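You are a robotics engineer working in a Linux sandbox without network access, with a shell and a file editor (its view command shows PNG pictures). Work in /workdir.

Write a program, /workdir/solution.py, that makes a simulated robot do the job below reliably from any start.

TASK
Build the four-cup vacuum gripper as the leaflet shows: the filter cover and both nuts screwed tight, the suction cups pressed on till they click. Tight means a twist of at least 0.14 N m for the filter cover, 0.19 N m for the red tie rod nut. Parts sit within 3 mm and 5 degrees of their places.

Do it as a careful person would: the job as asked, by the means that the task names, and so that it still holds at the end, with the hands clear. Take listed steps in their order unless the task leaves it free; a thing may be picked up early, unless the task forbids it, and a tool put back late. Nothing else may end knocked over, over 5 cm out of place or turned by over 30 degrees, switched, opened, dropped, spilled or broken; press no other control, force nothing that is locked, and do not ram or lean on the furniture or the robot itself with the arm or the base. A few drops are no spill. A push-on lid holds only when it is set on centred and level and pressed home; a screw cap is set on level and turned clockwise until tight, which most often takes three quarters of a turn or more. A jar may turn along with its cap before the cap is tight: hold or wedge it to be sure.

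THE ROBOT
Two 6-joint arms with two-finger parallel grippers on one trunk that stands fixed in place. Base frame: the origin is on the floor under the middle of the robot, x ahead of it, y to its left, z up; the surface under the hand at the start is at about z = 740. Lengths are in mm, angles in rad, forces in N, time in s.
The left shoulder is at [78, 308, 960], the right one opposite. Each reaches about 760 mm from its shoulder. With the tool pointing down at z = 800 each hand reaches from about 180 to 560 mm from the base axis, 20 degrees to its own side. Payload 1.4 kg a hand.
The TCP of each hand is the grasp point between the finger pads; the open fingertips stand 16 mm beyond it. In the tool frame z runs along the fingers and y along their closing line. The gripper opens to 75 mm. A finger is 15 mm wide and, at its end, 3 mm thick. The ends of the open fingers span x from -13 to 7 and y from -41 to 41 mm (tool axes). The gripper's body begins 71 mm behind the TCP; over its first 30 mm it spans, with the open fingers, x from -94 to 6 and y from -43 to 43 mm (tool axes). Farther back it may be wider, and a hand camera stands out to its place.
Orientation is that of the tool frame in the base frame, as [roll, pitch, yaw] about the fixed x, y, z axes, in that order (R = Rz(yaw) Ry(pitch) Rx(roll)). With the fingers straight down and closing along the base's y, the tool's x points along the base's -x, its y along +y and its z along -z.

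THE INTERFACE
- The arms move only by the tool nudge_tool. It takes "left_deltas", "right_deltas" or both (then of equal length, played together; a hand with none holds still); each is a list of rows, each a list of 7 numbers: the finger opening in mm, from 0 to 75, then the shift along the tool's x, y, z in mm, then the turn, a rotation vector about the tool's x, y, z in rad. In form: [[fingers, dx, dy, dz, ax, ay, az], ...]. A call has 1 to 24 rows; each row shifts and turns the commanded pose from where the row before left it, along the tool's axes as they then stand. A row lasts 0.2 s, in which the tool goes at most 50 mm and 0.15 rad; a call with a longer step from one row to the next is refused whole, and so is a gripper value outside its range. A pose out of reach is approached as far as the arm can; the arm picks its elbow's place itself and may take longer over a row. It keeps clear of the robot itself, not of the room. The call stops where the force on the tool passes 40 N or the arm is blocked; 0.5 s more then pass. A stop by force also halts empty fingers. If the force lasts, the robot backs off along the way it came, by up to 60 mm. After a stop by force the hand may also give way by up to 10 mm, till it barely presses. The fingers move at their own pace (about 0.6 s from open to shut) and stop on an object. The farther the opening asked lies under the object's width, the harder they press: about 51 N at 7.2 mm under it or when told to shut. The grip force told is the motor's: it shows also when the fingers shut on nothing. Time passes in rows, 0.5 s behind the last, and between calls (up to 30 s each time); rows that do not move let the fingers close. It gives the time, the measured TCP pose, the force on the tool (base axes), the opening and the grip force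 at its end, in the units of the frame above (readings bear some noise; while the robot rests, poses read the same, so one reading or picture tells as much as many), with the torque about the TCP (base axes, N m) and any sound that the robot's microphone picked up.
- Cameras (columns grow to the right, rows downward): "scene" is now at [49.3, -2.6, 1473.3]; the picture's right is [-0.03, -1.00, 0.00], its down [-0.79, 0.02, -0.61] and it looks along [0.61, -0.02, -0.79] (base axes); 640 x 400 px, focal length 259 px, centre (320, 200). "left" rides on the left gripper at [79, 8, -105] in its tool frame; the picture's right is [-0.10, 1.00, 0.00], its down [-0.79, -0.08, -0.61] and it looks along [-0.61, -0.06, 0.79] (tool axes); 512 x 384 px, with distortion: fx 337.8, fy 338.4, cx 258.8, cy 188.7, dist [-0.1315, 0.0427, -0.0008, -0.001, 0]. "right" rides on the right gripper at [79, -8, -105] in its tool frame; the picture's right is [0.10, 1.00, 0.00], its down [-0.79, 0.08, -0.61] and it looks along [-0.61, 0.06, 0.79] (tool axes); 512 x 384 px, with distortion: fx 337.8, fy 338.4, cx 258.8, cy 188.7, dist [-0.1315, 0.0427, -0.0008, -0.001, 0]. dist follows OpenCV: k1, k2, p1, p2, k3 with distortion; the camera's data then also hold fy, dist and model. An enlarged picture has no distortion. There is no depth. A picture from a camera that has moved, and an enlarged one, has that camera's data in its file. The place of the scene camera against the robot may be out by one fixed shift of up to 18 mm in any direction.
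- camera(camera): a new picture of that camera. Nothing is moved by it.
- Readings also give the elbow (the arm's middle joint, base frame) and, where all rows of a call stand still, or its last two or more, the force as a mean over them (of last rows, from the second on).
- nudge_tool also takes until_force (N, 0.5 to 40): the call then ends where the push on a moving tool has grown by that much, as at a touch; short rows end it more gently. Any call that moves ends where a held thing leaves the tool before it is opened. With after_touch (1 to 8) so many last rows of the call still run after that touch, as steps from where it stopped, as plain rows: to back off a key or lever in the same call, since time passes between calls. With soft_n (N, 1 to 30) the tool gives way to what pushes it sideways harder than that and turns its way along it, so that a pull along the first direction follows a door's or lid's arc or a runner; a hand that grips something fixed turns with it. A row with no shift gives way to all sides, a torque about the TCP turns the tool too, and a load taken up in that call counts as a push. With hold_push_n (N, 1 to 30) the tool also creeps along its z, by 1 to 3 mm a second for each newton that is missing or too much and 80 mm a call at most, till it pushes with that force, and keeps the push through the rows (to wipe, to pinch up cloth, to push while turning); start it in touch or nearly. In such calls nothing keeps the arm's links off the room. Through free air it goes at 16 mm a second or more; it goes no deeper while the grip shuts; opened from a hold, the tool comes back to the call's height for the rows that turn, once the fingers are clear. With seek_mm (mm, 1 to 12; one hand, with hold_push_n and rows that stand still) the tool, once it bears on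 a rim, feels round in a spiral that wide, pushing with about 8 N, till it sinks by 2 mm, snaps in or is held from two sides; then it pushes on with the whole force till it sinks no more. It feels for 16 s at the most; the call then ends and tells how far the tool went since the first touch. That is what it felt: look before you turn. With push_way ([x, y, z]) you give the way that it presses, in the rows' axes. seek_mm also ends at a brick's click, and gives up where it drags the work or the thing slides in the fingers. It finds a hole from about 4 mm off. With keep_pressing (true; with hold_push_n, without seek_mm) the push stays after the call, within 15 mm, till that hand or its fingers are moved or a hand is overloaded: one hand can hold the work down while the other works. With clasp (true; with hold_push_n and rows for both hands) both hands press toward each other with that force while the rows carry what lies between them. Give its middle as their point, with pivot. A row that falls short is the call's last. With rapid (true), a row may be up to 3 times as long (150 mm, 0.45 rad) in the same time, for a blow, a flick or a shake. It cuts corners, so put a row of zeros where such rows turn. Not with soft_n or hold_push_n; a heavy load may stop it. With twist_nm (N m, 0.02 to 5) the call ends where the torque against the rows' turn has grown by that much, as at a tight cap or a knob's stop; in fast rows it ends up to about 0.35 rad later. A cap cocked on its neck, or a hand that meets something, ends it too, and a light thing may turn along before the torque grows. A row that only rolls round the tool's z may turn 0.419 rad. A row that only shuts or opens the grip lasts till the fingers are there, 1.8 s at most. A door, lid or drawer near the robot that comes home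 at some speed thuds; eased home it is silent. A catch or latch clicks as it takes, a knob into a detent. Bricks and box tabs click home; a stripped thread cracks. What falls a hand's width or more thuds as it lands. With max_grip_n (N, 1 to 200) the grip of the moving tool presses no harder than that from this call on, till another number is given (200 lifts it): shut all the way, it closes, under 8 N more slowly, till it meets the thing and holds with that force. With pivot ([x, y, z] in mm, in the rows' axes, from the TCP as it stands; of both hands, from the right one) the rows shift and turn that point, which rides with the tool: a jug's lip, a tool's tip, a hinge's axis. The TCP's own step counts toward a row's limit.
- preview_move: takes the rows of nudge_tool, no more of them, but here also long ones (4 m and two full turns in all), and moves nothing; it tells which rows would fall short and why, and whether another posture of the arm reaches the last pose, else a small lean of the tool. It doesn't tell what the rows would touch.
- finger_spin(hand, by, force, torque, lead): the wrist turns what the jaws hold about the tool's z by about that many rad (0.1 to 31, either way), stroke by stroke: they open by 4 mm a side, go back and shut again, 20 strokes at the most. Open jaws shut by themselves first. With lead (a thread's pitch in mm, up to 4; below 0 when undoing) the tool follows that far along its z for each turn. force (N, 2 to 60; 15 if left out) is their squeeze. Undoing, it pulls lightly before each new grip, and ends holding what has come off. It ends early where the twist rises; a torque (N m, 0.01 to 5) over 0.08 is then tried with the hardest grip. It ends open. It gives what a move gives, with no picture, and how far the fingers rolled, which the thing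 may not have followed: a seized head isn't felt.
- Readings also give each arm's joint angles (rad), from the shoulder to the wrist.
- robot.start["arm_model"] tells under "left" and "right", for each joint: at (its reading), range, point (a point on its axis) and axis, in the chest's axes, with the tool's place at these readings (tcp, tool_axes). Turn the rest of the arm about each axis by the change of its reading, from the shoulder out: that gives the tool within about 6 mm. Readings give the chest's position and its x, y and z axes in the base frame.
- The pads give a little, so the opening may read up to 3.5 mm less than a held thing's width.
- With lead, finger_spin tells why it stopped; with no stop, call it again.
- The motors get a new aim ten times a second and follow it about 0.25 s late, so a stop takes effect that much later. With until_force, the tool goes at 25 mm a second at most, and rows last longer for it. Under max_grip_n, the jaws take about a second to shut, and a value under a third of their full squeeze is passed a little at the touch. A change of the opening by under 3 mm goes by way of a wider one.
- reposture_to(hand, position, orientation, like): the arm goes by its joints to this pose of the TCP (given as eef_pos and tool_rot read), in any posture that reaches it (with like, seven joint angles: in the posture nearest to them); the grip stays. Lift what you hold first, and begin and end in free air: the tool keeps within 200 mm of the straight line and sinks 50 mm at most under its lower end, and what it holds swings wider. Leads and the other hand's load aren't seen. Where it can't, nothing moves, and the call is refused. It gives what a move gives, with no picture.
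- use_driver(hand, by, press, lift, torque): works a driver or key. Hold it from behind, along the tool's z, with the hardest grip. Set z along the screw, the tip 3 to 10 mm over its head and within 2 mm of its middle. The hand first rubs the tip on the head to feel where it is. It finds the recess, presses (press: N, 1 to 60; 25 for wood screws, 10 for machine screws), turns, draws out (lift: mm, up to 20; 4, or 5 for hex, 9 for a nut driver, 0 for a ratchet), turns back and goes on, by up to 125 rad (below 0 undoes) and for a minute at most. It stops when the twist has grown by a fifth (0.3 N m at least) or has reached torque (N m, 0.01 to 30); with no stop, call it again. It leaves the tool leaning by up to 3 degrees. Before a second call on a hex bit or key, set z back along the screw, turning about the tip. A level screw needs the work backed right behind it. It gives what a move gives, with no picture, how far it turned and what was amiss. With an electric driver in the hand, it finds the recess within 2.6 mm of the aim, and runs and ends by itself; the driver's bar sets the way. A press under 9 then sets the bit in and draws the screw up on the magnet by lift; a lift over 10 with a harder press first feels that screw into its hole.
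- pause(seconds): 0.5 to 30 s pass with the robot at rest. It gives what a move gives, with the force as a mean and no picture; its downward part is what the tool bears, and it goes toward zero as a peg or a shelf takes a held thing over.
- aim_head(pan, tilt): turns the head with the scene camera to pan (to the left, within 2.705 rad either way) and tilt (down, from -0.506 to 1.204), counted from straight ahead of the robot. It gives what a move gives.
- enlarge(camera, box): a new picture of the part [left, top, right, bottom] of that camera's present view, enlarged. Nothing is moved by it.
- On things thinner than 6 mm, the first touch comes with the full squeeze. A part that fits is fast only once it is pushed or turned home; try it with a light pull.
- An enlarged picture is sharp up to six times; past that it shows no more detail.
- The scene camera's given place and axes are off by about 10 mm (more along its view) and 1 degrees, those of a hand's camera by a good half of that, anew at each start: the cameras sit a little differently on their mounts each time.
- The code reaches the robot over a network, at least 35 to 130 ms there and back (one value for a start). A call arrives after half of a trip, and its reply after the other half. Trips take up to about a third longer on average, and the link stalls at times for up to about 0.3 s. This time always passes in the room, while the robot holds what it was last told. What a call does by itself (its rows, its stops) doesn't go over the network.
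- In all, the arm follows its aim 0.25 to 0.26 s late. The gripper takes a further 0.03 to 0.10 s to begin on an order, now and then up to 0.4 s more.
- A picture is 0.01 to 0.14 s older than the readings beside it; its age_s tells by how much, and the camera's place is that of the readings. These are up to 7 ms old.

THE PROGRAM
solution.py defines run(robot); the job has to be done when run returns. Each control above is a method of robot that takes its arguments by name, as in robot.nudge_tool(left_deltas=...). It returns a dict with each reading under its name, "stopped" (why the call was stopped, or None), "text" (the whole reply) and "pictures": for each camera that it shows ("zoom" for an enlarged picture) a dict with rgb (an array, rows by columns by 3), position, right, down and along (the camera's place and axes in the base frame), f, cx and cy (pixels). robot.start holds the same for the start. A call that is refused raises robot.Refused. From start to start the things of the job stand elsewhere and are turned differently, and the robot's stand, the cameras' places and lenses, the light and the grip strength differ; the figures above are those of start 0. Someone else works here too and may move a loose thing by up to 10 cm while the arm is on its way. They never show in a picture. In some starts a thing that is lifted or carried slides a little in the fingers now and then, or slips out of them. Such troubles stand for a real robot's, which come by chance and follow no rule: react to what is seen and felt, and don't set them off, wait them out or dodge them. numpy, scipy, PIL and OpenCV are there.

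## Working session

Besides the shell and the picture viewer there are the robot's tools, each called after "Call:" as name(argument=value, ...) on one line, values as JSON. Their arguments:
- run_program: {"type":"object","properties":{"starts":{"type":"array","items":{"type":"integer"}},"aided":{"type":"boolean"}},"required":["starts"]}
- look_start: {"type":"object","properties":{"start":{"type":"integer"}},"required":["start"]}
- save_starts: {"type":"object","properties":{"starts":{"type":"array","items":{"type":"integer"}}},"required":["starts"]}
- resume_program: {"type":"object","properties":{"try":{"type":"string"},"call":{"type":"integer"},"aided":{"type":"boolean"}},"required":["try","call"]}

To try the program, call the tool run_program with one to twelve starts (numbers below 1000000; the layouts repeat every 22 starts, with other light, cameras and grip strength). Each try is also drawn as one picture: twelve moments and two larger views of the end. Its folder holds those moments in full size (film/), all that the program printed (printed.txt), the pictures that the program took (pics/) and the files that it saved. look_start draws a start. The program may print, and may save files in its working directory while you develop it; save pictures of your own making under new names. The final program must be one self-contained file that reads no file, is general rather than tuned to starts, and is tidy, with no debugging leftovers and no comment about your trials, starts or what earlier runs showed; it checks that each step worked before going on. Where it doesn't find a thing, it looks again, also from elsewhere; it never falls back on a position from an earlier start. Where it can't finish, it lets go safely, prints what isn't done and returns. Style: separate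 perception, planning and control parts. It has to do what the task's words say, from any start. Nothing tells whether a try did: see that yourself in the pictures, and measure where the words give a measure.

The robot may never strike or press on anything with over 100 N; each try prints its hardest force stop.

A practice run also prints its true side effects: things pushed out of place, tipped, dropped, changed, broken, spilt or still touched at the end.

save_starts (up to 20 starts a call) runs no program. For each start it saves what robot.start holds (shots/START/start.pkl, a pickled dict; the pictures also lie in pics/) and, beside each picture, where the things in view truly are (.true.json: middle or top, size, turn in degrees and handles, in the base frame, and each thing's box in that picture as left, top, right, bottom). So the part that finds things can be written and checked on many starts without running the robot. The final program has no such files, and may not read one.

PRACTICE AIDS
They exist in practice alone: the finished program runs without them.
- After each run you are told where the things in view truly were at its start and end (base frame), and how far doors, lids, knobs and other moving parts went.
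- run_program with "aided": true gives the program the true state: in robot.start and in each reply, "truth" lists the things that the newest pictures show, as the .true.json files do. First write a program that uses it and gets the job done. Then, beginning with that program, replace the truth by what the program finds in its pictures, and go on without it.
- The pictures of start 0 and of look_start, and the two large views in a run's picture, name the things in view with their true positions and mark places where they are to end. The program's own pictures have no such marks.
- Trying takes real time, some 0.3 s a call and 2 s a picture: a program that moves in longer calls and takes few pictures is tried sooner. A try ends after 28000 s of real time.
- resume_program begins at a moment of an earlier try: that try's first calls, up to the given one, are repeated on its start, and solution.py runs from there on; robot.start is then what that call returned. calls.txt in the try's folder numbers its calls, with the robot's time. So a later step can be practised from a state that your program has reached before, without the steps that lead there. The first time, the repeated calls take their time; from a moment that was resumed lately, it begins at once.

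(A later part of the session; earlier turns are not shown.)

```bash
cd /workdir && cat src/g_world.py; cat src/c_parts.py
```

```text
# ======================================================================================
# Perception: the state of the table
# ======================================================================================

ROUND_KINDS = (FILTER, COVER, SPACER, SPRING, PLUNGER, NUT, CUP)
WIDE_REACHES = (32, 24, 16, 12, 8, 6, 4, 3, 2, 2)
TABLE_POINTS = np.array([(x, y, TABLE_Z) for x in range(280, 700, 15) for y in range(-600, 700, 15)], float)


class Setback(Exception):
    """A step did not work out; it may be tried again."""


class Impasse(Exception):
    """A step has been tried often enough."""


class World:
    """What is known of the table: its top, the leaflet, the boards, the assembly and the loose parts."""

    def __init__(self, facing):
        self.ahead, self.table, self.leaflet, self.scene_pose = Pose(rot_z(facing)), None, None, None
        self.boards, self.loose, self.seen_close, self.filled, self.site = [], [], [], {}, None
        self.assembly, self.carried, self.failed_grips = Thing(FLANGE, Pose(None, TABLE_Z * UP)), False, []

    def things(self, *without):
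        standing = self.boards + [self.leaflet] + [self.assembly] * (not self.carried) + self.loose
        return [thing for thing in standing if thing not in without]

    def bodies(self, *without):
        return bodies_of(self.things(*without))

    def wanted(self, kind):
        return sum(slot.kind is kind and slot not in self.filled for slot in SLOTS)

    def fill(self, slot, height=0.0):
        """Enters a part as being in its place, so far over its seat."""
        self.filled[slot] = height
        self.assembly = self.assembly_without()

    def vacate(self, slot):
        self.filled.pop(slot, None)
        self.assembly = self.assembly_without()

    def assembly_without(self, *slots):
        shape = Shape().join(FLANGE.shape, (0, 0, 0))
        for slot, over in self.filled.items():
            if slot not in slots:
                shape.join(slot.kind.shape, slot.at + over * UP)
        return Thing(FLANGE, self.assembly.pose, shape)

    def seat(self, slot):
        return Thing(slot.kind, self.assembly.pose * Pose(None, slot.at))

    def forget(self, thing):
        self.loose = [other for other in self.loose if other is not thing]

    def remove(self, thing):
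        self.forget(thing)
        self.carried = thing is self.assembly

    def add(self, thing):
        if thing.kind is FLANGE:
            self.assembly, self.carried = thing.at(Pose(rot_z(thing.pose.yaw), (*thing.pose.p[:2], TABLE_Z))), False
            return self.assembly
        self.loose.append(thing)
        self.seen_close.append(thing)
        return thing

    def replace(self, old, new):
        self.remove(old)
        return self.add(new)

    def read(self, picture, pose):
        """Finds everything anew in a picture of the whole table. What a hand has seen from close by is kept,
        and so is what was known before and may only be hidden now."""
        view = View(picture, self.scene_pose or pose)
        view = View(picture, view.pose, table_balance(view, self.ahead(TABLE_POINTS)), [(trunk_shape(), pose.inv())])
        table = self.table or Table(view, self.ahead)
        evidence = Evidence(view, 4, [], table)
        leaflet = self.leaflet or best_match(evidence, Thing(LEAFLET, Pose()), [
            table.frame * Pose(rot_z(yaw * RAD), (450, 0, 0)) for yaw in range(-20, 21, 5)], 120)
        boards = [find_large(evidence, Thing(kind, Pose(None, TABLE_Z * UP)), table.frame.yaw + np.arange(-48, 49, 6) * RAD, 1)
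                  for kind in BOARDS]
        if leaflet:
            evidence.paint(leaflet.body)
        assembly = find_large(evidence, self.assembly, self.assembly.pose.yaw + np.arange(-90, 90, 6) * RAD)
        if None in boards + [assembly, leaflet]:
            raise Setback('the flange, a board or the leaflet is not in view')
        if self.scene_pose is None:
            start = view.pose
            _, view.pose, (*boards, assembly) = max((level_camera(view, boards + [assembly], k) for k in range(4)), key=lambda t: t[0])
            foot = view.on_level(View(picture, start).project(leaflet.pose.p), TABLE_Z)
            self.leaflet = refined(view, leaflet.at(Pose(leaflet.pose.R, foot)))
            self.scene_pose, self.table, self.boards, self.assembly = view.pose, Table(view, self.ahead), boards, assembly
        else:
            self.boards, self.assembly = [refined(view, board) for board in boards], refined(view, assembly)
        former, self.carried = self.loose, False
        self.loose = [thing for thing in former if thing in self.seen_close]
        evidence = Evidence(view, 4, self.bodies(), self.table)
        for kind in (CARRIER, KEEPER):
            bar = self.missing(kind) and find_large(evidence, Thing(kind, Pose(None, (TABLE_Z + 6) * UP)), np.arange(0, 180, 6) * RAD)
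            if bar:
                self.loose.append(sight_bar(evidence, bar, self.bodies(), self.boards, 0.5).thing)
                evidence.paint(self.loose[-1].body)
        self.add_round_parts(view, 0.5)
        for thing in former:
            if self.missing(thing.kind) and all(norm(thing.middle - other.middle) > 15 for other in self.loose):
                self.loose.append(thing)
        self.view = view  #dev

    def parts(self, kind):
        return [thing for thing in self.loose if thing.kind is kind]

    def missing(self, kind):
        return self.wanted(kind) - len(self.parts(kind))

    def add_round_parts(self, view, height_error):
        """Enters the likeliest of the parts in a view that are still missing."""
        kinds = [kind for kind in ROUND_KINDS if self.missing(kind)]
        evidence = Evidence(view, 2, self.bodies(), self.table)
        for sighting in find_round_parts(evidence, kinds, self.bodies(), self.boards, height_error):
            if self.missing(sighting.thing.kind):
                self.loose.append(sighting.thing)


def sight_part(view, thing, world):
    """The sighting of a thing in a close view of the place where it should be; a round one may lie otherwise than was thought."""
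    others = world.bodies(thing)
    evidence = Evidence(view, 2 ** max(1, round(math.log2(view.scale(thing.middle) / 0.9))), others)
    guess = thing.at(evidence.match(*thing.body, 15)[2])
    if thing.kind in (CARRIER, KEEPER):
        return sight_bar(evidence, guess, others, world.boards, 1.5)

    def best_of(guesses):
        return max((Sighting(guess, evidence, others, 1.0, (16, 8, 6, 4, 3, 2, 2)) for guess in guesses), key=lambda s: s.worth)

    sight = unit(guess.middle - view.pose.p)
    if sight[2] > -GRAZING:
        return best_of([guess.at(guess.pose.shifted(along * sight * (1, 1, 0))) for along in (0, -4, 4)] + [thing])
    if not thing.kind.round:
        return best_of([guess, thing])
    expected = best_of([*grounded(view, guess, world.boards), thing])
    other = explain_blob(evidence, evidence.view.project(guess.middle), [thing.kind], others, world.boards, 1.0)
    rival = best_of([other.thing]) if other else expected
    return rival if rival.worth > 1.35 * max(expected.worth, 0) + 40 else expected


def sight_assembly(view, assembly, others):
    """The fit of the assembly to a view; whatever is amiss with the model of the arm becomes part of its pose."""
    near = fit_edges([view], [assembly.body], others, (12, 8, 6, 4, 3, 2, 2), pose_prior((3, 3, 0.8), (0.004, 0.004, 0.02)))
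    far = fit_edges([view], [assembly.body], others, (32, 32, 24, 16, 12, 8, 6, 4, 3, 2, 2), pose_prior((8, 8, 0.8), (0.004, 0.004, 0.1)))
    return far if far.support > near.support + 0.03 else near


def sight_load(view, held, tool, others):
    """The pose of a part that is pinched between the fingers, and the share of its edges that agree. Rings are easily taken
    for one another, so it is sought from several guesses, and from ever wilder ones while it is not seen clearly.
    A spring shows too little of its height and tilt."""
    shift, turn = ((0.8, 0.3, 0.1), vec(0.002, 0.003, 0.002)) if held.kind is SPRING else ((0.8, 0.4, 0.8), vec(0.03, 0.04, 0.01))
    pad, prior = tool(PAD), pose_prior(shift, turn, tool.R)

    def fitted(pose, reaches, prior):
        fit = fit_edges([view], [(held.shape, pose)], others, reaches, prior, pad)
        return fit.motion * pose, fit.support

    def guess(depth=0.0, cant=0.0, tilt=0.0):
        return held.pose.turned_about(rot(tool.R @ (cant, tilt, 0) * RAD), pad).shifted(depth * unit(pad - view.pose.p))

    def better(known, rival):
        return rival if rival[1] > known[1] + 0.05 + 0.1 * (angle_between(rival[0].axis, held.pose.axis) > 6 * RAD) else known

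    tries = [fitted(held.pose.shifted(x * tool.R[:, 0]), (8, 6, 4, 3), pose_prior(shift, turn / 4, tool.R))
             for x in (0, -1.2, 1.2, -2.4, 2.4, -3.6, 3.6)]
    pose = max(tries, key=lambda t: t[1] - 0.005 * norm(t[0].p - held.pose.p))[0]
    best = better(fitted(pose, (4, 3, 2, 2), prior), fitted(held.pose, WIDE_REACHES, 0.2 * prior))
    if best[1] < held.kind.clearness + 0.08 and held.kind is not SPRING:
        guesses = [guess(depth, cant) for depth in range(-12, 13, 6) for cant in (-7, 0, 7)] + [guess(cant=cant) for cant in (-14, 14)]
        guesses += [guess(depth, 0, tilt) for depth in (-6, 6) for tilt in (-12, 12)] + [guess(tilt=tilt) for tilt in range(-28, 29, 8)]
        guesses += [held.pose.shifted(-slip * UP) for slip in (4, 8, 12)]
        pose = max((fitted(pose, WIDE_REACHES[:-2], 0.05 * prior) for pose in guesses), key=lambda t: t[1])[0]
        best = better(best, fitted(pose, (8, 6, 4, 3, 2, 2), 0.2 * prior))
    return best


def sight_height(view, world, frame, slot):
    """How far over its seat a part is seen in the assembly, and the share of its edges that agree with that."""
    seat, prior, tries = frame * Pose(None, slot.at), pose_prior((0.4, 0.4, 1.5), (0.01, 0.01, 0.01)), []
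    cases = [(world.assembly_without(slot), np.arange(0, min(slot.depth, 20) + 3, 2.5))]
    if slot.spring:
        cases.append((world.assembly_without(slot, slot.spring), [-slot.rim]))
    for rest, heights in cases:
        for pose in [seat.shifted(height * UP) for height in heights]:
            fit = fit_edges([view], [(slot.kind.shape, pose)], [(rest.shape, frame)], (6, 4, 3, 2), prior)
            tries.append(((fit.motion * pose).p[2] - seat.p[2], fit.support))
    return max(tries, key=lambda t: t[1])


# ======================================================================================
# The kit: its parts, its two boards, the places of the leaflet, and the robot's own shape
# ======================================================================================

TABLE_Z = 740.0
ROD_X, ROD_TOP, STATIONS = 80.0, 112.0, (-40.0, 40.0, -120.0, 120.0)
BOARD_SIZE, BOARD_TOP = vec(280, 240), 8.0
GROUNDS = (TABLE_Z, TABLE_Z + BOARD_TOP)


class Kind:
    """A sort of thing; a round one has its foot at the origin and its axis along z.

    grip         (z, width) of the place where it is held from its top; side_grip, low_grip: from its side, from its foot
    grip_play    how far above that place the fingers may hold it
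    free_fall    how far above its seat it may be let go
    waist        (z, height above the ground, tilt) of the point that it rests about when it lies on its side
    steadiness   how far it may be tilted and still settle upright
    torque       the twist from which on it counts as tight, if it has a thread
    squeeze      the force that it is held with
    weight       in N, where it bends the arm
    clearness    the share of its edges that agree at the least when it is rightly seen between the fingers
    """

    def __init__(self, name, shape, material, grip=None, waist=None, reversible=False, low_grip=None, side_grip=None,
                 grip_play=3.5, free_fall=3.5, steadiness=12, torque=0.0, squeeze=20.0, weight=0.0, clearness=0.55):
        self.name, self.shape, self.material, self.waist, self.reversible = name, shape, material, waist, reversible
        self.grip, self.side_grip, self.low_grip = grip, side_grip or grip, low_grip or side_grip or grip
        self.grip_play, self.free_fall = grip_play, free_fall
        self.steadiness, self.topple_cost, self.torque = steadiness * RAD, 0.5 * (steadiness < 5), torque
        self.squeeze, self.weight, self.clearness = squeeze, weight, clearness
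        self.height = float(shape.extremes[:, 2].max())

    @property
    def round(self):
        return self.waist is not None

    def grip_place(self, slant):
        """Where it is held by fingers at this angle to its axis."""
        return self.grip if abs(slant) < 57 * RAD else self.side_grip if abs(slant) < 117 * RAD else self.low_grip

    def upright(self, spot, yaw=0.0):
        return Pose(rot_z(yaw), spot)

    def inverted(self, spot):
        return Pose(rot_y(math.pi), spot + self.height * UP)

    def lying(self, spot, yaw):
        z, height, tilt = self.waist
        R = rot_z(yaw) @ rot_y(tilt * RAD)
        return Pose(R, spot + height * UP - z * R[:, 2])


def flange_shape():
    plate = [(88 + 12 * math.cos(a), 13 + 12 * math.sin(a)) for a in np.linspace(0, 90, 5) * RAD]
    quarter = plate + [(52 * math.cos(a), 52 * math.sin(a)) for a in np.linspace(28.7, 90, 9) * RAD]
    half = quarter + [(-x, y) for x, y in quarter[-2::-1]]
    rim = half + [(-x, -y) for x, y in half]
    shape = Shape().block([(sx * x, sy * y, z) for x, y in plate for sx in (1, -1) for sy in (1, -1) for z in (0, 12)], METAL)
    shape.lathe([(52, 0), (52, 12), (0, 12)], METAL, smooth=(0, 1)).box(72, 38, 12, 28, BLUE)
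    shape.lines += [((*a, z), (*b, z)) for a, b in zip(rim, rim[1:] + rim[:1]) for z in (0, 12)]
    shape.lathe([(11.8, 28), (11.8, 34), (10.2, 34), (9, 32.7), (9, 28.1, HOLE), (0, 28.1, HOLE)], BRASS, smooth=(2, 4))
    for x in (-ROD_X, ROD_X):
        shape.lathe([(4, 12), (4, 101), (4.3, 101), (4.3, 110.5), (3, ROD_TOP), (0, ROD_TOP)], MIRROR, (x, 0), smooth=(1, 2, 3))
    for at in itertools.product((-25, 25), (-35, 35)):
        shape.lathe([(3.5, 12), (2.1, 14), (0, 14)], HOLE, at, smooth=(1,))
    return shape


def carrier_shape():
    shape = Shape().box(270, 32, 0, 10, BLACK)
    for x in (-ROD_X, ROD_X):
        shape.lathe([(11, 10), (11, 36), (4.6, 36), (0, 36)], BLACK, (x, 0))
    for x in STATIONS:
        shape.lathe([(6.45, 10), (6.45, 17.5), (5.6, 17.5), (4.35, 16.1), (0, 16, HOLE)], BRASS, (x, 0), smooth=(2,))
    return shape


def keeper_shape():
    shape = Shape().box(270, 28, 0, 8, METAL)
    for x in (-ROD_X, ROD_X) + STATIONS:
        shape.bore(x, 6.8 if x in STATIONS else 4.7, 8)
    return shape


def board_shape(material, pegs, sockets=()):
    shape = Shape().box(*BOARD_SIZE, 0, BOARD_TOP, material)
    for x, y, radius, top in pegs:
        shape.lathe([(radius, BOARD_TOP), (radius, top), (0, top)], METAL, (x, y))
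    for at in sockets:
        shape.lathe([(9.5, BOARD_TOP), (9.5, 26), (4.5, 26), (0, 26, HOLE)], METAL, at)
    return shape


def leaflet_shape():
    sheet = Pose(rot_y(25 * RAD))([(0, -212, 1), (0, 212, 1), (0, 212, 305), (0, -212, 305)])
    shape = Shape().block(np.r_[sheet, sheet + (3, 0, -1)], PAPER)
    shape.lines += [(sheet[k - 1], sheet[k]) for k in range(4)]
    return shape


PEG_ROWS = (-87, -29, 29, 87)
BOARDS = [Kind('green board', board_shape(GREEN, [(100, -80, 3.3, 22), (40, -80, 3.3, 22), (-20, -80, 3.3, 18)]), GREEN),
          Kind('beige board', board_shape(BEIGE, [(35, y, 6, 13) for y in PEG_ROWS] + [(-30, y, 3, 14) for y in PEG_ROWS]
                                          + [(-92, y, 3.3, 18) for y in (-40, 40)], [(100, y) for y in PEG_ROWS]), BEIGE)]
LEAFLET = Kind('leaflet', leaflet_shape(), PAPER)
FLANGE = Kind('flange', flange_shape(), BLUE, (23, 38), steadiness=3, squeeze=60.0, weight=6.9, clearness=0.5)
FLANGE_NECK = (35, 23.6)
CARRIER = Kind('carrier bar', carrier_shape(), BLACK, (7, 32), grip_play=4, free_fall=5, steadiness=3, squeeze=60.0, weight=1.3)
CARRIER_FALLS = vec(-101, 101, 180) * RAD
KEEPER = Kind('keeper bar', keeper_shape(), METAL, (7, 28), grip_play=4, free_fall=5, steadiness=3, squeeze=60.0, weight=0.8)
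FILTER = Kind('filter element', Shape().lathe(
    [(0, 0, HOLE), (4, 0, HOLE), (7.7, 0), (7.7, 2), (8.35, 2), (8.35, 24), (7.7, 24), (7.7, 26), (4, 26), (0, 26, HOLE)],
    WHITE, smooth=(3, 4, 5, 6)), WHITE, (22, 16.2), (13, 8.2, 90), reversible=True)
COVER = Kind('filter cover', Shape().lathe(
    [(0, 0), (12.4, 0, HOLE), (15.5, 0), (15.5, 3), (15.9, 3), (15.9, 18.5), (15.5, 18.5), (15.3, 21), (13.5, 23.5), (0, 23.5)],
    BRASS, smooth=(3, 4, 5, 6, 7)), BRASS, (15, 31.5), (11, 15.8, 90), torque=0.14)
SPACER = Kind('spacer', Shape().lathe(
    [(0, 0), (4.5, 0, HOLE), (10.9, 0), (10.9, 44, MIRROR), (5.75, 44), (4.5, 42.9), (0, 42.9, HOLE)],
    METAL), METAL, (36, 21.6), (22, 10.9, 90), reversible=True, free_fall=20, steadiness=6, clearness=0.43)
SPRING = Kind('spring', Shape().lathe(
    [(6.95, 1), (8.7, 1), (8.7, 19), (6.95, 19), (6.95, 1)], WIRE, smooth=(0, 4)), WIRE, (13, 17.4), (10, 8.7, 90),
    reversible=True, squeeze=45.0, clearness=0.3)
PLUNGER = Kind('plunger', Shape().lathe(
    [(0, 0), (4, 0, MIRROR), (4, 32.2, MIRROR), (10, 32.2), (10, 37.3), (6, 37.3), (6, 50.9), (4.65, 52.4),
     (3.5, 52.4), (3.5, 59.2), (2.3, 60.5), (0, 60.5)], BRASS), BRASS, (34.7, 20), (34.5, 10.2, 85), steadiness=3, squeeze=45.0)
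NUT = Kind('nut', Shape().lathe(
    [(0, 0), (4.3, 0, HOLE), (9, 0), (9, 3), (7.5, 3), (7.5, 18.7), (12.8, 18.7), (12.8, 30.2), (12, 31), (0, 31)],
    RED, smooth=(7,)), RED, (25, 25.2), (19, 12.7, 85), low_grip=(3, 18), torque=0.19, clearness=0.43)
CUP = Kind('suction cup', Shape().lathe(
    [(0, 0), (3.7, 0, HOLE), (9, 0), (9, 10.2), (8, 11.2), (13.5, 15), (8.1, 18), (16, 23.9), (15.7, 25), (0, 23)],
    TEAL, smooth=(4, 6)), TEAL, (21, 32), (15, 12.9, 72), low_grip=(13.5, 27), clearness=0.5)


class Slot:
    """The place of one part in the frame of the flange, and the height from which on it is a close fit.
    A part that has slid down a rod or snapped on is captive: it cannot fall off. A plunger rests on a spring,
    which stands higher than its mouth by `rim`; without the spring it sinks by as much."""

    def __init__(self, kind, x, z, mouth, spring=None):
        self.kind, self.at, self.depth, self.captive = kind, vec(x, 0, z), mouth - z, mouth >= ROD_TOP
        self.spring, self.rim = spring, spring.at[2] + SPRING.height - mouth if spring else 0.0


SPRING_SLOTS = [Slot(SPRING, x, 66, 73.5) for x in STATIONS]
SLOTS = ([Slot(FILTER, 0, 20, 34), Slot(COVER, 0, 28, 34)]
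         + [Slot(SPACER, x, 12, ROD_TOP) for x in (-ROD_X, ROD_X)] + [Slot(CARRIER, 0, 56, ROD_TOP)]
         + SPRING_SLOTS + [Slot(PLUNGER, spring.at[0], 53.3, 73.5, spring) for spring in SPRING_SLOTS]
         + [Slot(KEEPER, 0, 92, ROD_TOP)] + [Slot(NUT, x, 100, ROD_TOP) for x in (-ROD_X, ROD_X)]
         + [Slot(CUP, x, 105.7, 113.8) for x in STATIONS])

PAD, FINGERTIP, FINGERTIP_HALF = vec(-1, 0, 9.5), vec(-0.35, 0, 16), vec(6.35, 2.8, 0)

# Sections through a finger, in the tool frame: z, near x, far x, thickness, and how far the inner
# face falls back at the near and at the far edge.
FINGER = [(16, 6, -6.7, 2.8, 0, 0), (-11, 6.1, -28.9, 7.6, 0, 0.7), (-44.5, 6.3, -60.6, 21.7, 2, 3.2),
          (-52, 7, -96, 27, 2.5, 4), (-72, 7, -96, 27, 2.5, 4)]


def trunk_shape():
    """The plate that the arms stand on, and their shoulders, a little larger than they are."""
    shape = Shape().block(list(itertools.product((-75, 175), (-415, 415), (860, 885))), BLACK)
    for hand in SIDE:
        shape.lathe([(70, 885), (70, 1020), (0, 1020)], BLACK, shoulder(hand)[:2])
    return shape


def nominal_mount(hand):
    s = SIDE[hand]
    axes = np.array([[-0.097 * s, 0.995, 0], [-0.787, -0.077 * s, -0.612], [-0.609, -0.06 * s, 0.791]])
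    return Pose(Rotation.from_matrix(axes.T).as_matrix(), (79, 8 * s, -105))


def finger_sections(opening, side, margin=0.0):
    return [[(x, side * (opening / 2 + y), z + margin)
             for x, y in ((near + margin, inner - margin), (near + margin, thick + margin),
                          (far - margin, thick + margin), (far - margin, back - margin))]
            for z, near, far, thick, inner, back in FINGER]


def finger_shape(opening, sections=3, margin=0.0):
    """Both fingers in the tool frame, with those of their edges that stand out in the hand's picture."""
    shape = Shape()
    for side in (-1, 1):
        corners = finger_sections(opening, side, margin)[:sections]
        for a, b in zip(corners, corners[1:]):
            shape.block(a + b, BLACK)
            shape.lines += [(a[1], b[1]), (a[3], b[3])]
        shape.lines += [(corners[0][0], corners[0][1]), (corners[0][0], corners[0][3])]
    return shape


def hand_shape(opening, margin):
    """All of the hand that hides things from its camera."""
    rack = list(itertools.product((-96, 7 + margin), (-70, 70), (-59 + margin, -90)))
    return finger_shape(opening, len(FINGER), margin).block(rack, BLACK)
```

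```bash
cd /workdir && cat src/f_calibrate.py; sed -n 95,203p src/a_base.py; sed -n 268,292p src/h_plan.py; cat tmp/x.py tmp/ed.py exp/hooks.py
```

```text
# ======================================================================================
# Perception: where the hands and their cameras truly are
# ======================================================================================

class ArmModel:
    """Takes the joint readings of an arm to the true poses of its tool and its camera. It learns the
    joints' zero errors, their sag under weight, the place of the arm and the seat of the camera."""

    ZEROS, PLACE, SAG, SEAT = slice(0, 6), slice(6, 12), slice(12, 16), slice(16, 22)
    USUAL = np.r_[np.zeros(12), 0.0, 0.0, 0.09, 0.13, np.zeros(6)]
    SPREAD = np.r_[0.02, 0.03, 0.03, 0.05, 0.04, 0.05, [22] * 3, [0.02] * 3, 0.02, 0.02, 0.04, 0.04, [4] * 3, [0.008] * 3]
    ROUGHNESS = vec(0.6, 0.6, 0.6, 0.003, 0.003, 0.003)
    GAZE = Pose(None, (0, 0, 230))

    def __init__(self, hand):
        self.hand = hand
        self.forget()

    def forget(self):
        self.sightings, self.seat_seen, self.seat_weight = [], nominal_mount(self.hand), np.zeros((6, 6))
        self.adopt(self.USUAL)

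    def adopt(self, values):
        self.values = values
        self.place = Pose(None, shoulder(self.hand)).nudged(values[self.PLACE]) * Pose(None, -shoulder(self.hand))
        self.mount = nominal_mount(self.hand).nudged(values[self.SEAT])

    def bend(self, q):
        """How far the joints truly stand from their readings."""
        frames = arm_frames(self.hand, q)
        weight_at = frames[-1]((-40, 0, -90))
        axes = [frames[1].R[:, 1]] * 3 + [SIDE[self.hand] * frames[4].R[:, 0]]
        levers = [axis[1] * (weight_at - frame.p)[0] - axis[0] * (weight_at - frame.p)[1]
                  for axis, frame in zip(axes, frames[1:5])]
        return self.values[self.ZEROS] + np.r_[0, self.values[self.SAG] * levers / 1000, 0]

    def tool(self, q):
        return self.place * tool_pose(self.hand, q + self.bend(q))

    def camera(self, q):
        return self.tool(q) * self.mount

    def joints(self, pose):
        """The readings at which the tool has this pose; NaN if there are none."""
        local = self.place.inv() * pose
        true = joints_for(self.hand, local.R, local.p)
        return true - self.bend(true - self.bend(true))

    def rough_tools(self, q):
        """As tool, for a stack of readings along a way: the rotations and the positions."""
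        R, p = tool_poses(self.hand, q + np.linspace(self.bend(q[0]), self.bend(q[-1]), len(q)))
        return self.place.R @ R, self.place(p)

    def rough_joints(self, R, p):
        """As joints, for a stack of poses and without the sag."""
        back = self.place.inv()
        return joints_for(self.hand, back.R @ R, back(p)) - self.values[self.ZEROS]

    def learn_seat(self, mount, information):
        self.seat_seen, self.seat_weight = mount, np.linalg.cholesky(information + 1e-9 * np.eye(6)).T
        self.refit()

    def learn(self, q, camera, information):
        """Enters a camera pose that was measured at these readings, with its information about the gaze point."""
        spread = np.linalg.inv(information + 1e-6 * np.eye(6)) + np.diag(self.ROUGHNESS ** 2)
        self.sightings.append((q, camera * self.GAZE, np.linalg.cholesky(np.linalg.inv(spread)).T))
        self.refit()

    def misfits(self):
        return [weight @ (self.camera(q) * self.GAZE).twist_to(seen) for q, seen, weight in self.sightings]

    def refit(self):
        def residuals(x):
            self.adopt(self.USUAL + x * self.SPREAD)
            softened = [m / (1 + m @ m / 25) ** 0.25 for m in self.misfits()]
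            return np.concatenate([x, self.seat_weight @ self.mount.twist_to(self.seat_seen)] + softened)

        residuals(least_squares(residuals, (self.values - self.USUAL) / self.SPREAD, method='lm', ftol=1e-4).x)


def camera_shifted(view, shift):
    """The pose of a camera that has been turned so that its picture moves by so many pixels."""
    return Pose(turn_onto(view.rays(view.centre + shift), view.rays(view.centre)) @ view.pose.R, view.pose.p)


def locate_camera(view, landmarks, others, lost):
    """The fit that puts the camera of a view right among known bodies. If it is lost, it first
    slides their image over the picture, as seen from places round about and with some roll."""
    evidence = lost and Evidence(view, 4)

    def slid(pose):
        evidence.view.pose = pose
        worth, _, shift = evidence.slide(landmarks, 20, 0.3)
        return worth, camera_shifted(evidence.view, shift)

    for spacing, rolls in [(32, (-4.5, -1.5, 1.5, 4.5)), (16, (-1.5, 0, 1.5))] * lost:
        shifts = [0 * UP] + [spacing * heading(k * math.pi / 3) for k in range(6)]
        guesses = [view.pose.shifted(shift) * Pose(rot_z(roll * RAD)) for shift in shifts for roll in rolls]
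        view.pose = max(map(slid, guesses), key=lambda t: t[0])[1]
    for reaches in ((16, 12, 10, 8, 6, 5) if lost else (8, 6, 4), (4, 3, 2, 2)):
        gaze = view.pose * ArmModel.GAZE
        fit = fit_edges([view], landmarks, others, reaches, pose_prior(12, 0.05), gaze.p)
        view.pose = fit.motion.inv() * view.pose
    return fit


def locate_fingers(shots, mount):
    """The seat of a hand's camera from (picture, opening) pairs in which the fingers stand out against
    the table: its pose in the tool frame, the information about it, and the share of edges that agree."""
    views = [(View(picture, mount), [(finger_shape(opening), Pose())]) for picture, opening in shots]
    evidence = Evidence(views[0][0], 1)
    shift = evidence.slide(views[0][1], 40, 20.0)[2]
    seat = mount.shifted(140 * (evidence.view.rays(evidence.view.centre) - evidence.view.rays(evidence.view.centre + shift)))
    prior = pose_prior(4, 0.008)
    for reach in (10, 8, 6, 4, 3, 2, 2, 2):
        rows = []
        for view, fingers in views:
            view.pose = seat
            outline = Outline(view, fingers)
            rows.append((-edge_jacobian(view, outline, seat.p), *find_edges(view, outline, reach)))
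        step, information, support = solve_edges(rows, reach, prior, mount.twist_to(seat))
        seat = seat.nudged(step)
    return seat, information, support
    @property
    def axis(self):
        return self.R[:, 2]

    @property
    def yaw(self):
        return azimuth(self.R[:, 0])

    def inv(self):
        return Pose(self.R.T, -self.R.T @ self.p)

    def shifted(self, shift):
        return Pose(self.R, self.p + shift)

    def nudged(self, twist):
        """Shifted by twist[:3] and turned about its own origin by twist[3:], in the outer axes."""
        return Pose(rot(twist[3:]) @ self.R, self.p + twist[:3])

    def turned_about(self, R, point):
        return Pose(R @ self.R, R @ (self.p - point) + point)

    def twist_to(self, other):
        return np.r_[other.p - self.p, rotvec(other.R @ self.R.T)]


def tool_axes(direction, lean):
    """Tool orientation with a level closing line: the fingers point down, leaning by `lean`
    toward the azimuth `direction`, and the camera sits on the side opposite to `direction`."""
    return rot_z(direction) @ rot_y(-lean) @ np.diag([-1.0, 1.0, -1.0])


# ======================================================================================
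# Arm kinematics
# ======================================================================================

SIDE = {'left': 1.0, 'right': -1.0}
SHOULDER_X, SHOULDER_Y, SHOULDER_Z, SHOULDER_OUT = 60.0, 300.0, 960.0, 20.0
UPPER_ARM, FOREARM, WRIST_DROP = 264.0, (245.0, 60.0), 74.0
TOOL_OFFSET, TOOL_LENGTH = 44.0, 166.3
JOINT_LOW = vec(-2.45, -1.2, 0.33, -1.535, 0.2, -2.059)
JOINT_HIGH = vec(1.7, 2.0, 2.9, 1.535, 2.94, 2.059)
JOINT_STIFFNESS = vec(80, 80, 80, 10, 10, 10)


def shoulder(hand):
    return vec(SHOULDER_X, SIDE[hand] * SHOULDER_Y, SHOULDER_Z)


def reach_of(hand, points):
    """The level distance from a shoulder."""
    return np.linalg.norm((points - shoulder(hand))[..., :2], axis=-1)


def arm_frames(hand, q):
    """The frames behind the six joints, and the tool pose last."""
    s = SIDE[hand]
    steps = [Pose(rot_z(-s * q[0]), shoulder(hand)),
             Pose(rot_y(q[1]), (SHOULDER_OUT, 0, 0)),
             Pose(rot_y(q[2] - math.pi / 2), (0, 0, UPPER_ARM)),
             Pose(rot_y(q[3] - math.pi / 2), (FOREARM[0], 0, FOREARM[1])),
             Pose(rot_x(s * (q[4] - math.pi / 2)), (0, 0, -WRIST_DROP)),
             Pose(rot_z(s * q[5])),
             Pose(np.diag([-1.0, 1.0, -1.0]), (-TOOL_OFFSET, 0, -TOOL_LENGTH))]
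    return list(itertools.accumulate(steps, lambda a, b: a * b))


def tool_pose(hand, q):
    return arm_frames(hand, q)[-1]


def tool_poses(hand, q):
    """As tool_pose, for a stack of joint readings: the rotations and the positions."""
    s = SIDE[hand]
    swing, upper, lower, pitch = -s * q[:, 0], q[:, 1], q[:, 1] + q[:, 2] - math.pi / 2, q[:, 1:4].sum(1) - math.pi
    wrist = Rotation.from_euler('ZYX', np.c_[swing, pitch, s * (q[:, 4] - math.pi / 2)])
    R = (wrist * Rotation.from_rotvec(s * q[:, 5:] * UP)).as_matrix() * (-1, 1, -1)
    out = SHOULDER_OUT + UPPER_ARM * np.sin(upper) + FOREARM[0] * np.cos(lower) + FOREARM[1] * np.sin(lower) - WRIST_DROP * np.sin(pitch)
    up = UPPER_ARM * np.cos(upper) - FOREARM[0] * np.sin(lower) + FOREARM[1] * np.cos(lower) - WRIST_DROP * np.cos(pitch)
    return R, shoulder(hand) + np.c_[out * np.cos(swing), out * np.sin(swing), up] + R @ (TOOL_OFFSET, 0, TOOL_LENGTH)


def joints_for(hand, R, p):
    """Elbow-up joint angles for one tool pose or a stack of them, whatever their limits; NaN where the arm is too short."""
    s = SIDE[hand]
    wrist = R @ (-TOOL_OFFSET, 0, -TOOL_LENGTH) + p - shoulder(hand)
    swing = np.arctan2(wrist[..., 1], wrist[..., 0])
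    cos, sin = np.cos(swing)[..., None], np.sin(swing)[..., None]
    ahead, aside = cos * R[..., 0, :] + sin * R[..., 1, :], cos * R[..., 1, :] - sin * R[..., 0, :]
    pitch = np.arctan2(-ahead[..., 2], -R[..., 2, 2])
    side_tilt, roll = np.arcsin(np.clip(aside[..., 2], -1, 1)), np.arctan2(-aside[..., 0], aside[..., 1])
    x = np.hypot(wrist[..., 0], wrist[..., 1]) - SHOULDER_OUT + WRIST_DROP * np.sin(pitch)
    z = wrist[..., 2] + WRIST_DROP * np.cos(pitch)
    span, forearm = np.hypot(x, z), math.hypot(*FOREARM)
    span = np.where((span > 100) & (span < UPPER_ARM + forearm), span, np.nan)
    upper = np.arctan2(x, z) - np.arccos((UPPER_ARM ** 2 + span ** 2 - forearm ** 2) / (2 * UPPER_ARM * span))
    lower = math.atan2(FOREARM[1], FOREARM[0]) - np.arctan2(z - UPPER_ARM * np.cos(upper), x - UPPER_ARM * np.sin(upper))
    return np.stack([-s * swing, upper, lower - upper + math.pi / 2, wrap(pitch - lower + math.pi / 2),
                     s * side_tilt + math.pi / 2, s * roll], axis=-1)


def joint_slack(q):
    """How far the joint that is nearest to a limit is from it; negative beyond the limits or out of reach."""
    return np.nan_to_num(np.minimum(q - JOINT_LOW, JOINT_HIGH - q).min(-1), nan=-1.0)


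def giving(hand, q, force):
    """How far the soft joints give way under a force at the TCP."""
    jacobian = np.array([tool_pose(hand, q + 1e-3 * step).p - tool_pose(hand, q).p for step in np.eye(6)])
    return jacobian @ force / JOINT_STIFFNESS

    def free_spots(self, radius):
        """Spots on the bare table, well apart and within easy reach, that have the most room around them."""
        x, y = np.mgrid[0:Relief.CELLS[0]:5, 0:Relief.CELLS[1]:5]
        ground = np.dstack([x + Relief.LOW[0], y + Relief.LOW[1], np.full(x.shape, TABLE_Z)])
        room = 5 * cv2.distanceTransform((self.relief.layers[0, ::5, ::5] == 0).astype(np.uint8), cv2.DIST_L2, 5)
        worth = np.where(self.world.table.holds(ground, radius + 25) & (room > radius + 8), np.minimum(room, 110), -np.inf)
        reach = {hand: reach_of(hand, ground) for hand in self.hands}
        spots = []
        for hands in [list(reach)] * 3 + [[hand] for hand in reach] * 2:
            score = worth - sum(np.maximum(0, np.abs(reach[hand] - 350) - 80) for hand in hands)
            if np.isfinite(score.max()):
                spots.append(ground[np.unravel_index(score.argmax(), score.shape)])
                worth[np.linalg.norm(ground - spots[-1], axis=-1) < 70] = -np.inf
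        return spots

    def stopovers(self, kind):
        """The places and poses in which a part might be set down for a new grip."""
        if kind.round:
            return [Thing(kind, pose) for spot in self.free_spots(kind.height / 2 + 10)
                    for pose in [kind.upright(spot)] + [kind.lying(spot, yaw) for yaw in DIRECTIONS[::2]]]
        spots = [sorted(self.world.table.grid(35), key=lambda spot: abs(reach_of(hand, spot) - 350)) for hand in self.hands]
        return [thing for yaw in DIRECTIONS[:12] for ranked in spots for thing in itertools.islice(
            filter(self.has_room, (Thing(kind, kind.upright(spot, yaw)) for spot in ranked[:250])), 1)]

import sys; sys.path.insert(0,'/workdir')
from dev import *
def st(f):
    d=pickle.load(open(f,'rb')); d=d.get('state',d); w=restore_world(World(0),d); M={h:restore_model(ArmModel(h),a) for h,a in d['arms'].items()}; return w,M
if __name__=='__main__':
  w,M=st('runs/035_start63/v1126_scan.pkl'); print(w.assembly.pose.p,w.assembly.pose.yaw/RAD)
  P=Planner(w,M,w.things())
  for slot in SLOTS[-6:-4]:
    P=Planner(w,M,w.things(w.assembly)+[w.assembly_without(slot)])
    s=w.seat(slot)
    for h in SIDE:
        print(slot.at,h,round(reach_of(h,s.pose.p)),M[h].values[6:9],[round(azimuth(-g.pose.R[:,0])/RAD) for g in P.turning_range(s,h)], len(P.grips(s,2,40,[0.0])))
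        print(np.array([joint_slack(M[h].joints(Pose(tool_axes(d,0),s.pose(25*UP)+9.5*UP+l*UP))) for d in DIRECTIONS[::3] for l in (0,40)]))
  print([ (t.kind.name,t.middle.round()) for t in w.loose])
  for t in w.parts(NUT): print(len(P.taking_grips(t)),len(P.taking_grips(t,ASKEW)))
def sub(f,a,b,n=1):
    s=open(f).read(); assert a in s,(f,a); open(f,'w').write(s.replace(a,b) if n==0 else s.replace(a,b,n))
def cut(f,a,b,new):
    s=open(f).read(); i=s.index(a); j=s.index(b,i) if b else len(s); open(f,'w').write(s[:i]+new+s[j:])


# ---------------- development hooks ----------------
import pickle, time, base64, zlib
np.set_printoptions(precision=2, suppress=True, linewidth=200)
_LOG = open('log.txt', 'a')
CALLS = [0]
NOW = [0.0]
TRUTH = []
def say(*a):
    print(f'[{CALLS[0]} {NOW[0]:.0f}s]', *a, file=_LOG, flush=True)
_call = Rig.call
LIMIT = [3600]
def _logged(self, name, **k):
    if NOW[0] > LIMIT[0]:
        LIMIT[0] += 150; say('TIME LIMIT'); raise Impasse
    try:
        r = _call(self, name, **k)
    except Setback as e:
        CALLS[0] += 1; say('REFUSED', name, e); raise
    CALLS[0] += 1; NOW[0] = r.get('time_s', NOW[0])
    for t in r.get('truth', []) if name in ('enlarge', 'camera') else []: TRUTH.append((CALLS[0], t))
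    if name not in ('enlarge', 'camera'):
        opts = {a: b for a, b in k.items() if 'deltas' not in a}
        h = 'left' if 'left_deltas' in k or k.get('hand') == 'left' else 'right'
        lines = [l for l in r['text'].split('\n') if l and 'joints allow' not in l and not l.startswith(('left_', 'right_', 'time_s', 'chest', 'head pan'))]
        if h + '_eef_pos' in r:
            print(f'[{CALLS[0]} {NOW[0]:.1f}]', name[:5], h[0], len(k.get(h + '_deltas', [])), opts or '', 'p', r[h + '_eef_pos'], 'F', r.get(h + '_mean force', r[h + '_wrist_force']), 'T', r[h + '_ft_torque'],
                  'w', r[h + '_grip_width'], r[h + '_finger_force'], lines or '', file=open('moves.txt', 'a'))
    return r
Rig.call = _logged
KINDS = {k.name: k for k in BOARDS + [LEAFLET, FLANGE, CARRIER, KEEPER] + list(ROUND_KINDS)}
def _p(p): return (p.R, p.p)
def _t(t): return t and (t.kind.name, _p(t.pose))
def _T(t): return t and Thing(KINDS[t[0]], Pose(*t[1]))
def state_of(job):
    w = job.world
    return dict(calls=CALLS[0], site=w.site and _p(w.site), close=[t in w.seen_close for t in w.loose], table=(_p(w.table.frame), w.table.half), scene=_p(w.scene_pose), things=[_t(t) for t in w.boards + [w.leaflet, w.assembly] + w.loose], filled=[SLOTS.index(s) for s in w.filled], over=list(w.filled.values()),
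                arms={h: dict(values=a.model.values, sightings=[(q, _p(s), W) for q, s, W in a.model.sightings], seat=(_p(a.model.seat_seen), a.model.seat_weight),
                              push=a.push, hold=a.hold and (_t(a.hold.thing), a.hold.hand, (a.hold.channel[1], 0, 0, 0.0, a.hold.place), _p(a.hold.pose), a.hold.opening, a.hold.cost), balance=a.balance, opening=a.opening, load=_t(a.load), lens={k: v for k, v in a.lens.items() if k != 'rgb'}) for h, a in job.arms.items()})
def restore_world(w, d):
    w.table = Table.__new__(Table); w.table.frame, w.table.half = Pose(*d['table'][0]), d['table'][1]; w.scene_pose = Pose(*d['scene'])
    T = [_T(t) for t in d['things']]; w.boards, w.leaflet, w.assembly, w.loose = T[:2], T[2], T[3], T[4:]
    w.site = d.get('site') and Pose(*d['site']); w.seen_close = [t for t, c in zip(w.loose, d.get('close', [])) if c]
    for k, h in zip(d['filled'], d.get('over', [0.0] * 20)): w.fill(SLOTS[k], h)
    return w
def restore_model(m, a):
    m.adopt(a['values']); m.sightings = [(q, Pose(*s), W) for q, s, W in a['sightings']]; m.seat_seen, m.seat_weight = Pose(*a['seat'][0]), a['seat'][1]
    return m
def resumed(cls, robot, blob):
    d = pickle.loads(zlib.decompress(base64.b64decode(blob)))
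    if 'left_eef_pos' not in robot.start:
        robot.start = robot.pause(seconds=0.5); d['calls'] += 1
    robot.start = dict(robot.start, pictures={h: d['arms'][h]['lens'] for h in SIDE})
    job = cls(robot); restore_world(job.world, d); CALLS[0] = d['calls']; job.to_do = SLOTS[len(job.world.filled):]
    for h, a in d['arms'].items():
        arm = job.arms[h]; restore_model(arm.model, a); arm.balance, arm.opening, arm.load = a['balance'], a['opening'], _T(a['load']); arm.push = a.get('push', 0.0); h = a.get('hold'); arm.hold = h and Grip(_T(h[0]), h[1], Hold(*h[2]), Pose(*h[3]), h[4], h[5], 0.0)
    return job
def checkpoint(job, label):
    pickle.dump(state_of(job), open(f'state_{CALLS[0]:04d}.pkl', 'wb')); say('CHECKPOINT', label)
def shot(job, arm, view, bodies, others, label):
    im = (255 * np.clip(view.rgb / np.percentile(view.rgb, 99.5), 0, 1) ** .8).astype(np.uint8); im = cv2.resize(im, None, fx=2, fy=2, interpolation=cv2.INTER_CUBIC)
    if bodies:
        for p in (Outline(view, bodies, others, 3).pixels + .5) * 2 - .5: im[int(round(p[1])), int(round(p[0]))] = (255, 0, 255)
    cv2.imwrite(f'v{CALLS[0]:04d}_{label}.jpg', im[..., ::-1], [1, 88])
    pickle.dump(dict(state=state_of(job), hand=arm.hand, q=arm.q, width=arm.width, picture=view.picture, pose=_p(view.pose)), open(f'v{CALLS[0]:04d}_{label}.pkl', 'wb'))
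def tw(a, b):
    t = a.twist_to(b); return f'{t[:3].round(2)} {(t[3:] / RAD).round(1)}'
def truth(*names):
    return [(t['name'][-7:], t['centre'], t['yaw'], t['tilt'], t['foot_top_z']) for c, t in TRUTH if c == CALLS[0] and any(n in t['name'] for n in names)]
def desc(g): return f"{g.hand[0]}{g.channel[1] or ''} dir{round(azimuth(-g.pose.R[:,0])/RAD)} lean{round(slant_of(g.pose.R.T@UP)/RAD)} sl{round(g.slant/RAD)} op{g.opening:.0f}"
def first_line(job): return job.rig.reading['text'].split('time_s')[0].strip().replace('\n', ' | ')[:230]
def versus(thing):
    key = {'carrier bar': 'carrier', 'keeper bar': 'keeper', 'filter element': 'element'}.get(thing.kind.name, thing.kind.name.split()[-1])
    m = thing.pose(thing.kind.shape.middle)
    c = [t for k, t in TRUTH if k == CALLS[0] and key in t['name'] and (key != 'cup' or 'suction' in t['name'])]
    if not c: return ''
    t = min(c, key=lambda t: norm(vec(*t['centre']) - m))
    return f"TRUE{(vec(*t['centre']) - m).round(1)} tilt{t['tilt']} yaw{t['yaw']}"
def overview(job, view):
    im = (255 * np.clip(view.rgb / np.percentile(view.rgb, 99.5), 0, 1) ** .8).astype(np.uint8)
    for p in Outline(view, job.world.bodies(), (), 3).pixels: im[int(round(p[1])), int(round(p[0]))] = (255, 0, 255)
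    cv2.imwrite(f'v{CALLS[0]:04d}_scan.jpg', im[..., ::-1], [1, 88])
    pic = dict(view.picture, rgb=view.picture['rgb'].astype(np.float16))
    pickle.dump(dict(state=state_of(job), picture=pic), open(f'v{CALLS[0]:04d}_scan.pkl', 'wb'))
    w = job.world; say('SURVEY missing', [(k.name, w.missing(k)) for k in ROUND_KINDS + (CARRIER, KEEPER) if w.missing(k)], versus(w.assembly))
```

```bash
cd /workdir && cat tmp/lg.sh tmp/mv.sh; ls; ls runs | tail -14; cat tmp/mock.py | head -120
```

```text
#!/bin/bash
# lg.sh run from to : compact log lines between calls
awk -F'[][ ]' -v a=$2 -v b=$3 '$2>=a && $2<=b' runs/$1/log.txt | sed -E 's/ +/ /g; s/\[ /[/g; s/ \]/]/g; s/^\[([0-9]+) [0-9]+s\]/\1/' | cut -c1-${4:-170}
#!/bin/bash
awk -F'[][ ]' -v a=$2 -v b=$3 '$2>=a && $2<=b' runs/$1/moves.txt | sed -E "s/'push_way': [^}]*//; s/; the commanded pose.*//" | cut -c1-${4:-200}
__pycache__
dev.py
exp
final.sh
log.txt
mk.sh
models0.py
mont.py
pics
py
rs.sh
runs
shapefit.py
shots
solution.py
src
start0
tmp
033_start49
034_start49
035_start54
035_start63
035_start64
035_start67
035_start68
035_start70
035_start71
035_start73
035_start77
035_start79
035_start80
035_start81
import dev, sys, time, traceback
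from dev import *
from tmp.scan import load_world
G=dev.__dict__; LOG=[]
def desc(g): return f"{g.hand[0]}{g.channel[1] or ''} d{round(azimuth(-g.pose.R[:,0])/RAD)} l{round(slant_of(g.pose.R.T@UP)/RAD)} s{round(g.slant/RAD)} o{g.opening:.0f}"
G.update(say=lambda *a: LOG.append(' '.join(map(str,a))) if a[0] in ('PLAN','SETBACK','HINDRANCE','SITE','BAD') else None, shot=lambda *a:None, checkpoint=lambda *a:None, tw=lambda *a:'', versus=lambda *a:'', first_line=lambda *a:'', desc=desc, overview=lambda *a:None)
say=G['say']
class Fake:
    class Refused(Exception): pass
    def __init__(s,pan):
        s.t=0; s.n=0; s.pose={h:tool_pose(h,vec(0.1,0.3,1.5,1.3,1.57,0.1)) for h in SIDE}; s.start=s.reply(); s.start['head pan, tilt']=[pan,1]; s.start['pictures']={h:None for h in SIDE}
    def reply(s):
        r=dict(stopped=None,text='')
        for h,p in s.pose.items():
            r.update({h+'_eef_pos':p.p,h+'_tool_rot':Rotation.from_matrix(p.R).as_euler('xyz'),h+'_wrist_force':[0,0,0],h+'_ft_torque':[0,0,0],h+'_joint angles':[0]*7})
        return r
    def nudge_tool(s,**k):
        h='left' if 'left_deltas' in k else 'right'; rows=k[h+'_deltas']; s.t+=.6+.2*len(rows); s.n+=1; worst=9
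        for r in rows:
            if norm(r[1:4])>50 or norm(r[4:])>.15 or not 0<=r[0]<=75: raise s.Refused(str(np.round(r,2)))
            s.pose[h]=s.pose[h]*Pose(rot(r[4:]),r[1:4]); worst=min(worst,joint_slack(joints_for(h,s.pose[h].R,s.pose[h].p)))
        if worst<-0.05: say('BAD','slack',round(worst,2),traceback.extract_stack()[-5].name,traceback.extract_stack()[-6].name)
        return s.reply()
G['giving']=lambda *a: np.zeros(6)
Arm.width=property(lambda a: a.opening if a.opening>0 else a.fake)
Arm.twist=property(lambda a: 0.4)
class Mock(Builder):
    def survey(s):
        for arm in s.arms.values(): s.park(arm)
        s.world.carried=False
    def get_ready(s): s.survey()
    def search(s,kind):
        say('BAD','search',kind.name); s.world.loose.append(Thing(kind,Pose(None,(685,-268,740))))
    def sight(s,arm,thing): s.rig.robot.n+=7; return s.world.replace(thing,thing.at(thing.pose))
    def take(s,thing,grip): s.arms[grip.hand].fake=grip.place[1]; return super().take(thing,grip)
    def inspect(s,arm): s.rig.robot.n+=7; return True
    def press_on(s,*a): super().press_on(*a); return True
    def find_assembly(s,arm,view=None): s.rig.robot.n+=7; return s.world.assembly.pose
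    def height_over_seat(s,arm,slot):
        s.rig.robot.n+=7
        if slot.kind.torque: s.world.fill(slot,slot.depth-1)
        return 0.0
    def start_thread(s,*a): super().start_thread(*a); return True
    def regrip(s,arm,slot,squeeze): arm.fake=slot.kind.grip[1]; return super().regrip(arm,slot,squeeze)
import json
def setup(k):
    r=Fake(0.82*(k==21)); b=Mock(r); b.world=w=load_world(k)
    T=json.load(open(glob.glob(f'/workdir/shots/{k}/pics/*scene*true.json')[0]))['things']
    A=[];B=[]
    for t in w.loose:
        if t.kind.round:
            c=min((vec(*x['centre']) for x in T),key=lambda c:norm(c-t.middle))
            if norm(c-t.middle)<32: A.append(c[:2]);B.append(t.middle[:2])
    M=cv2.estimateAffinePartial2D(np.array(A),np.array(B),ransacReprojThreshold=4)[0]; ang=math.atan2(M[1,0],M[0,0])
    for h,a in b.arms.items():
        v=ArmModel.USUAL.copy(); s=shoulder(h); c=vec(500,s[1]); v[6:8]=M[:,:2]@c+M[:,2]-(rot_z(ang)[:2,:2]@(c-s[:2])+s[:2]); v[11]=ang; a.model.adopt(v); a.model.sightings=[0]*any(reach_of(h,t.pose.p)<BOARD_REACH for t in w.boards)
    return r,b
def mock(k,verbose=False):
    LOG.clear(); t0=time.time(); r,b=setup(k); G['print']=lambda *a:None
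    try: b.build()
    except Impasse: pass
    except Exception: LOG.append('BAD '+traceback.format_exc()[-700:])
    b.finish()
    short=[l for l in LOG if not l.startswith('PLAN')]; plans=[l for l in LOG if l.startswith('PLAN')]
    print(k,'left',len(b.to_do),'sim',round(r.t),'cpu',round(time.time()-t0),'legs',len(plans),'maxcost',max(float(l.split()[-2]) for l in plans) if plans else None,'|',' | '.join(LOG if verbose else dict.fromkeys(short)).replace('| PLAN','\n   PLAN'),flush=True)
    return b
if __name__=='__main__':
    for k in sys.argv[1:]:
        if k!='-v': mock(int(k),'-v' in sys.argv)
```

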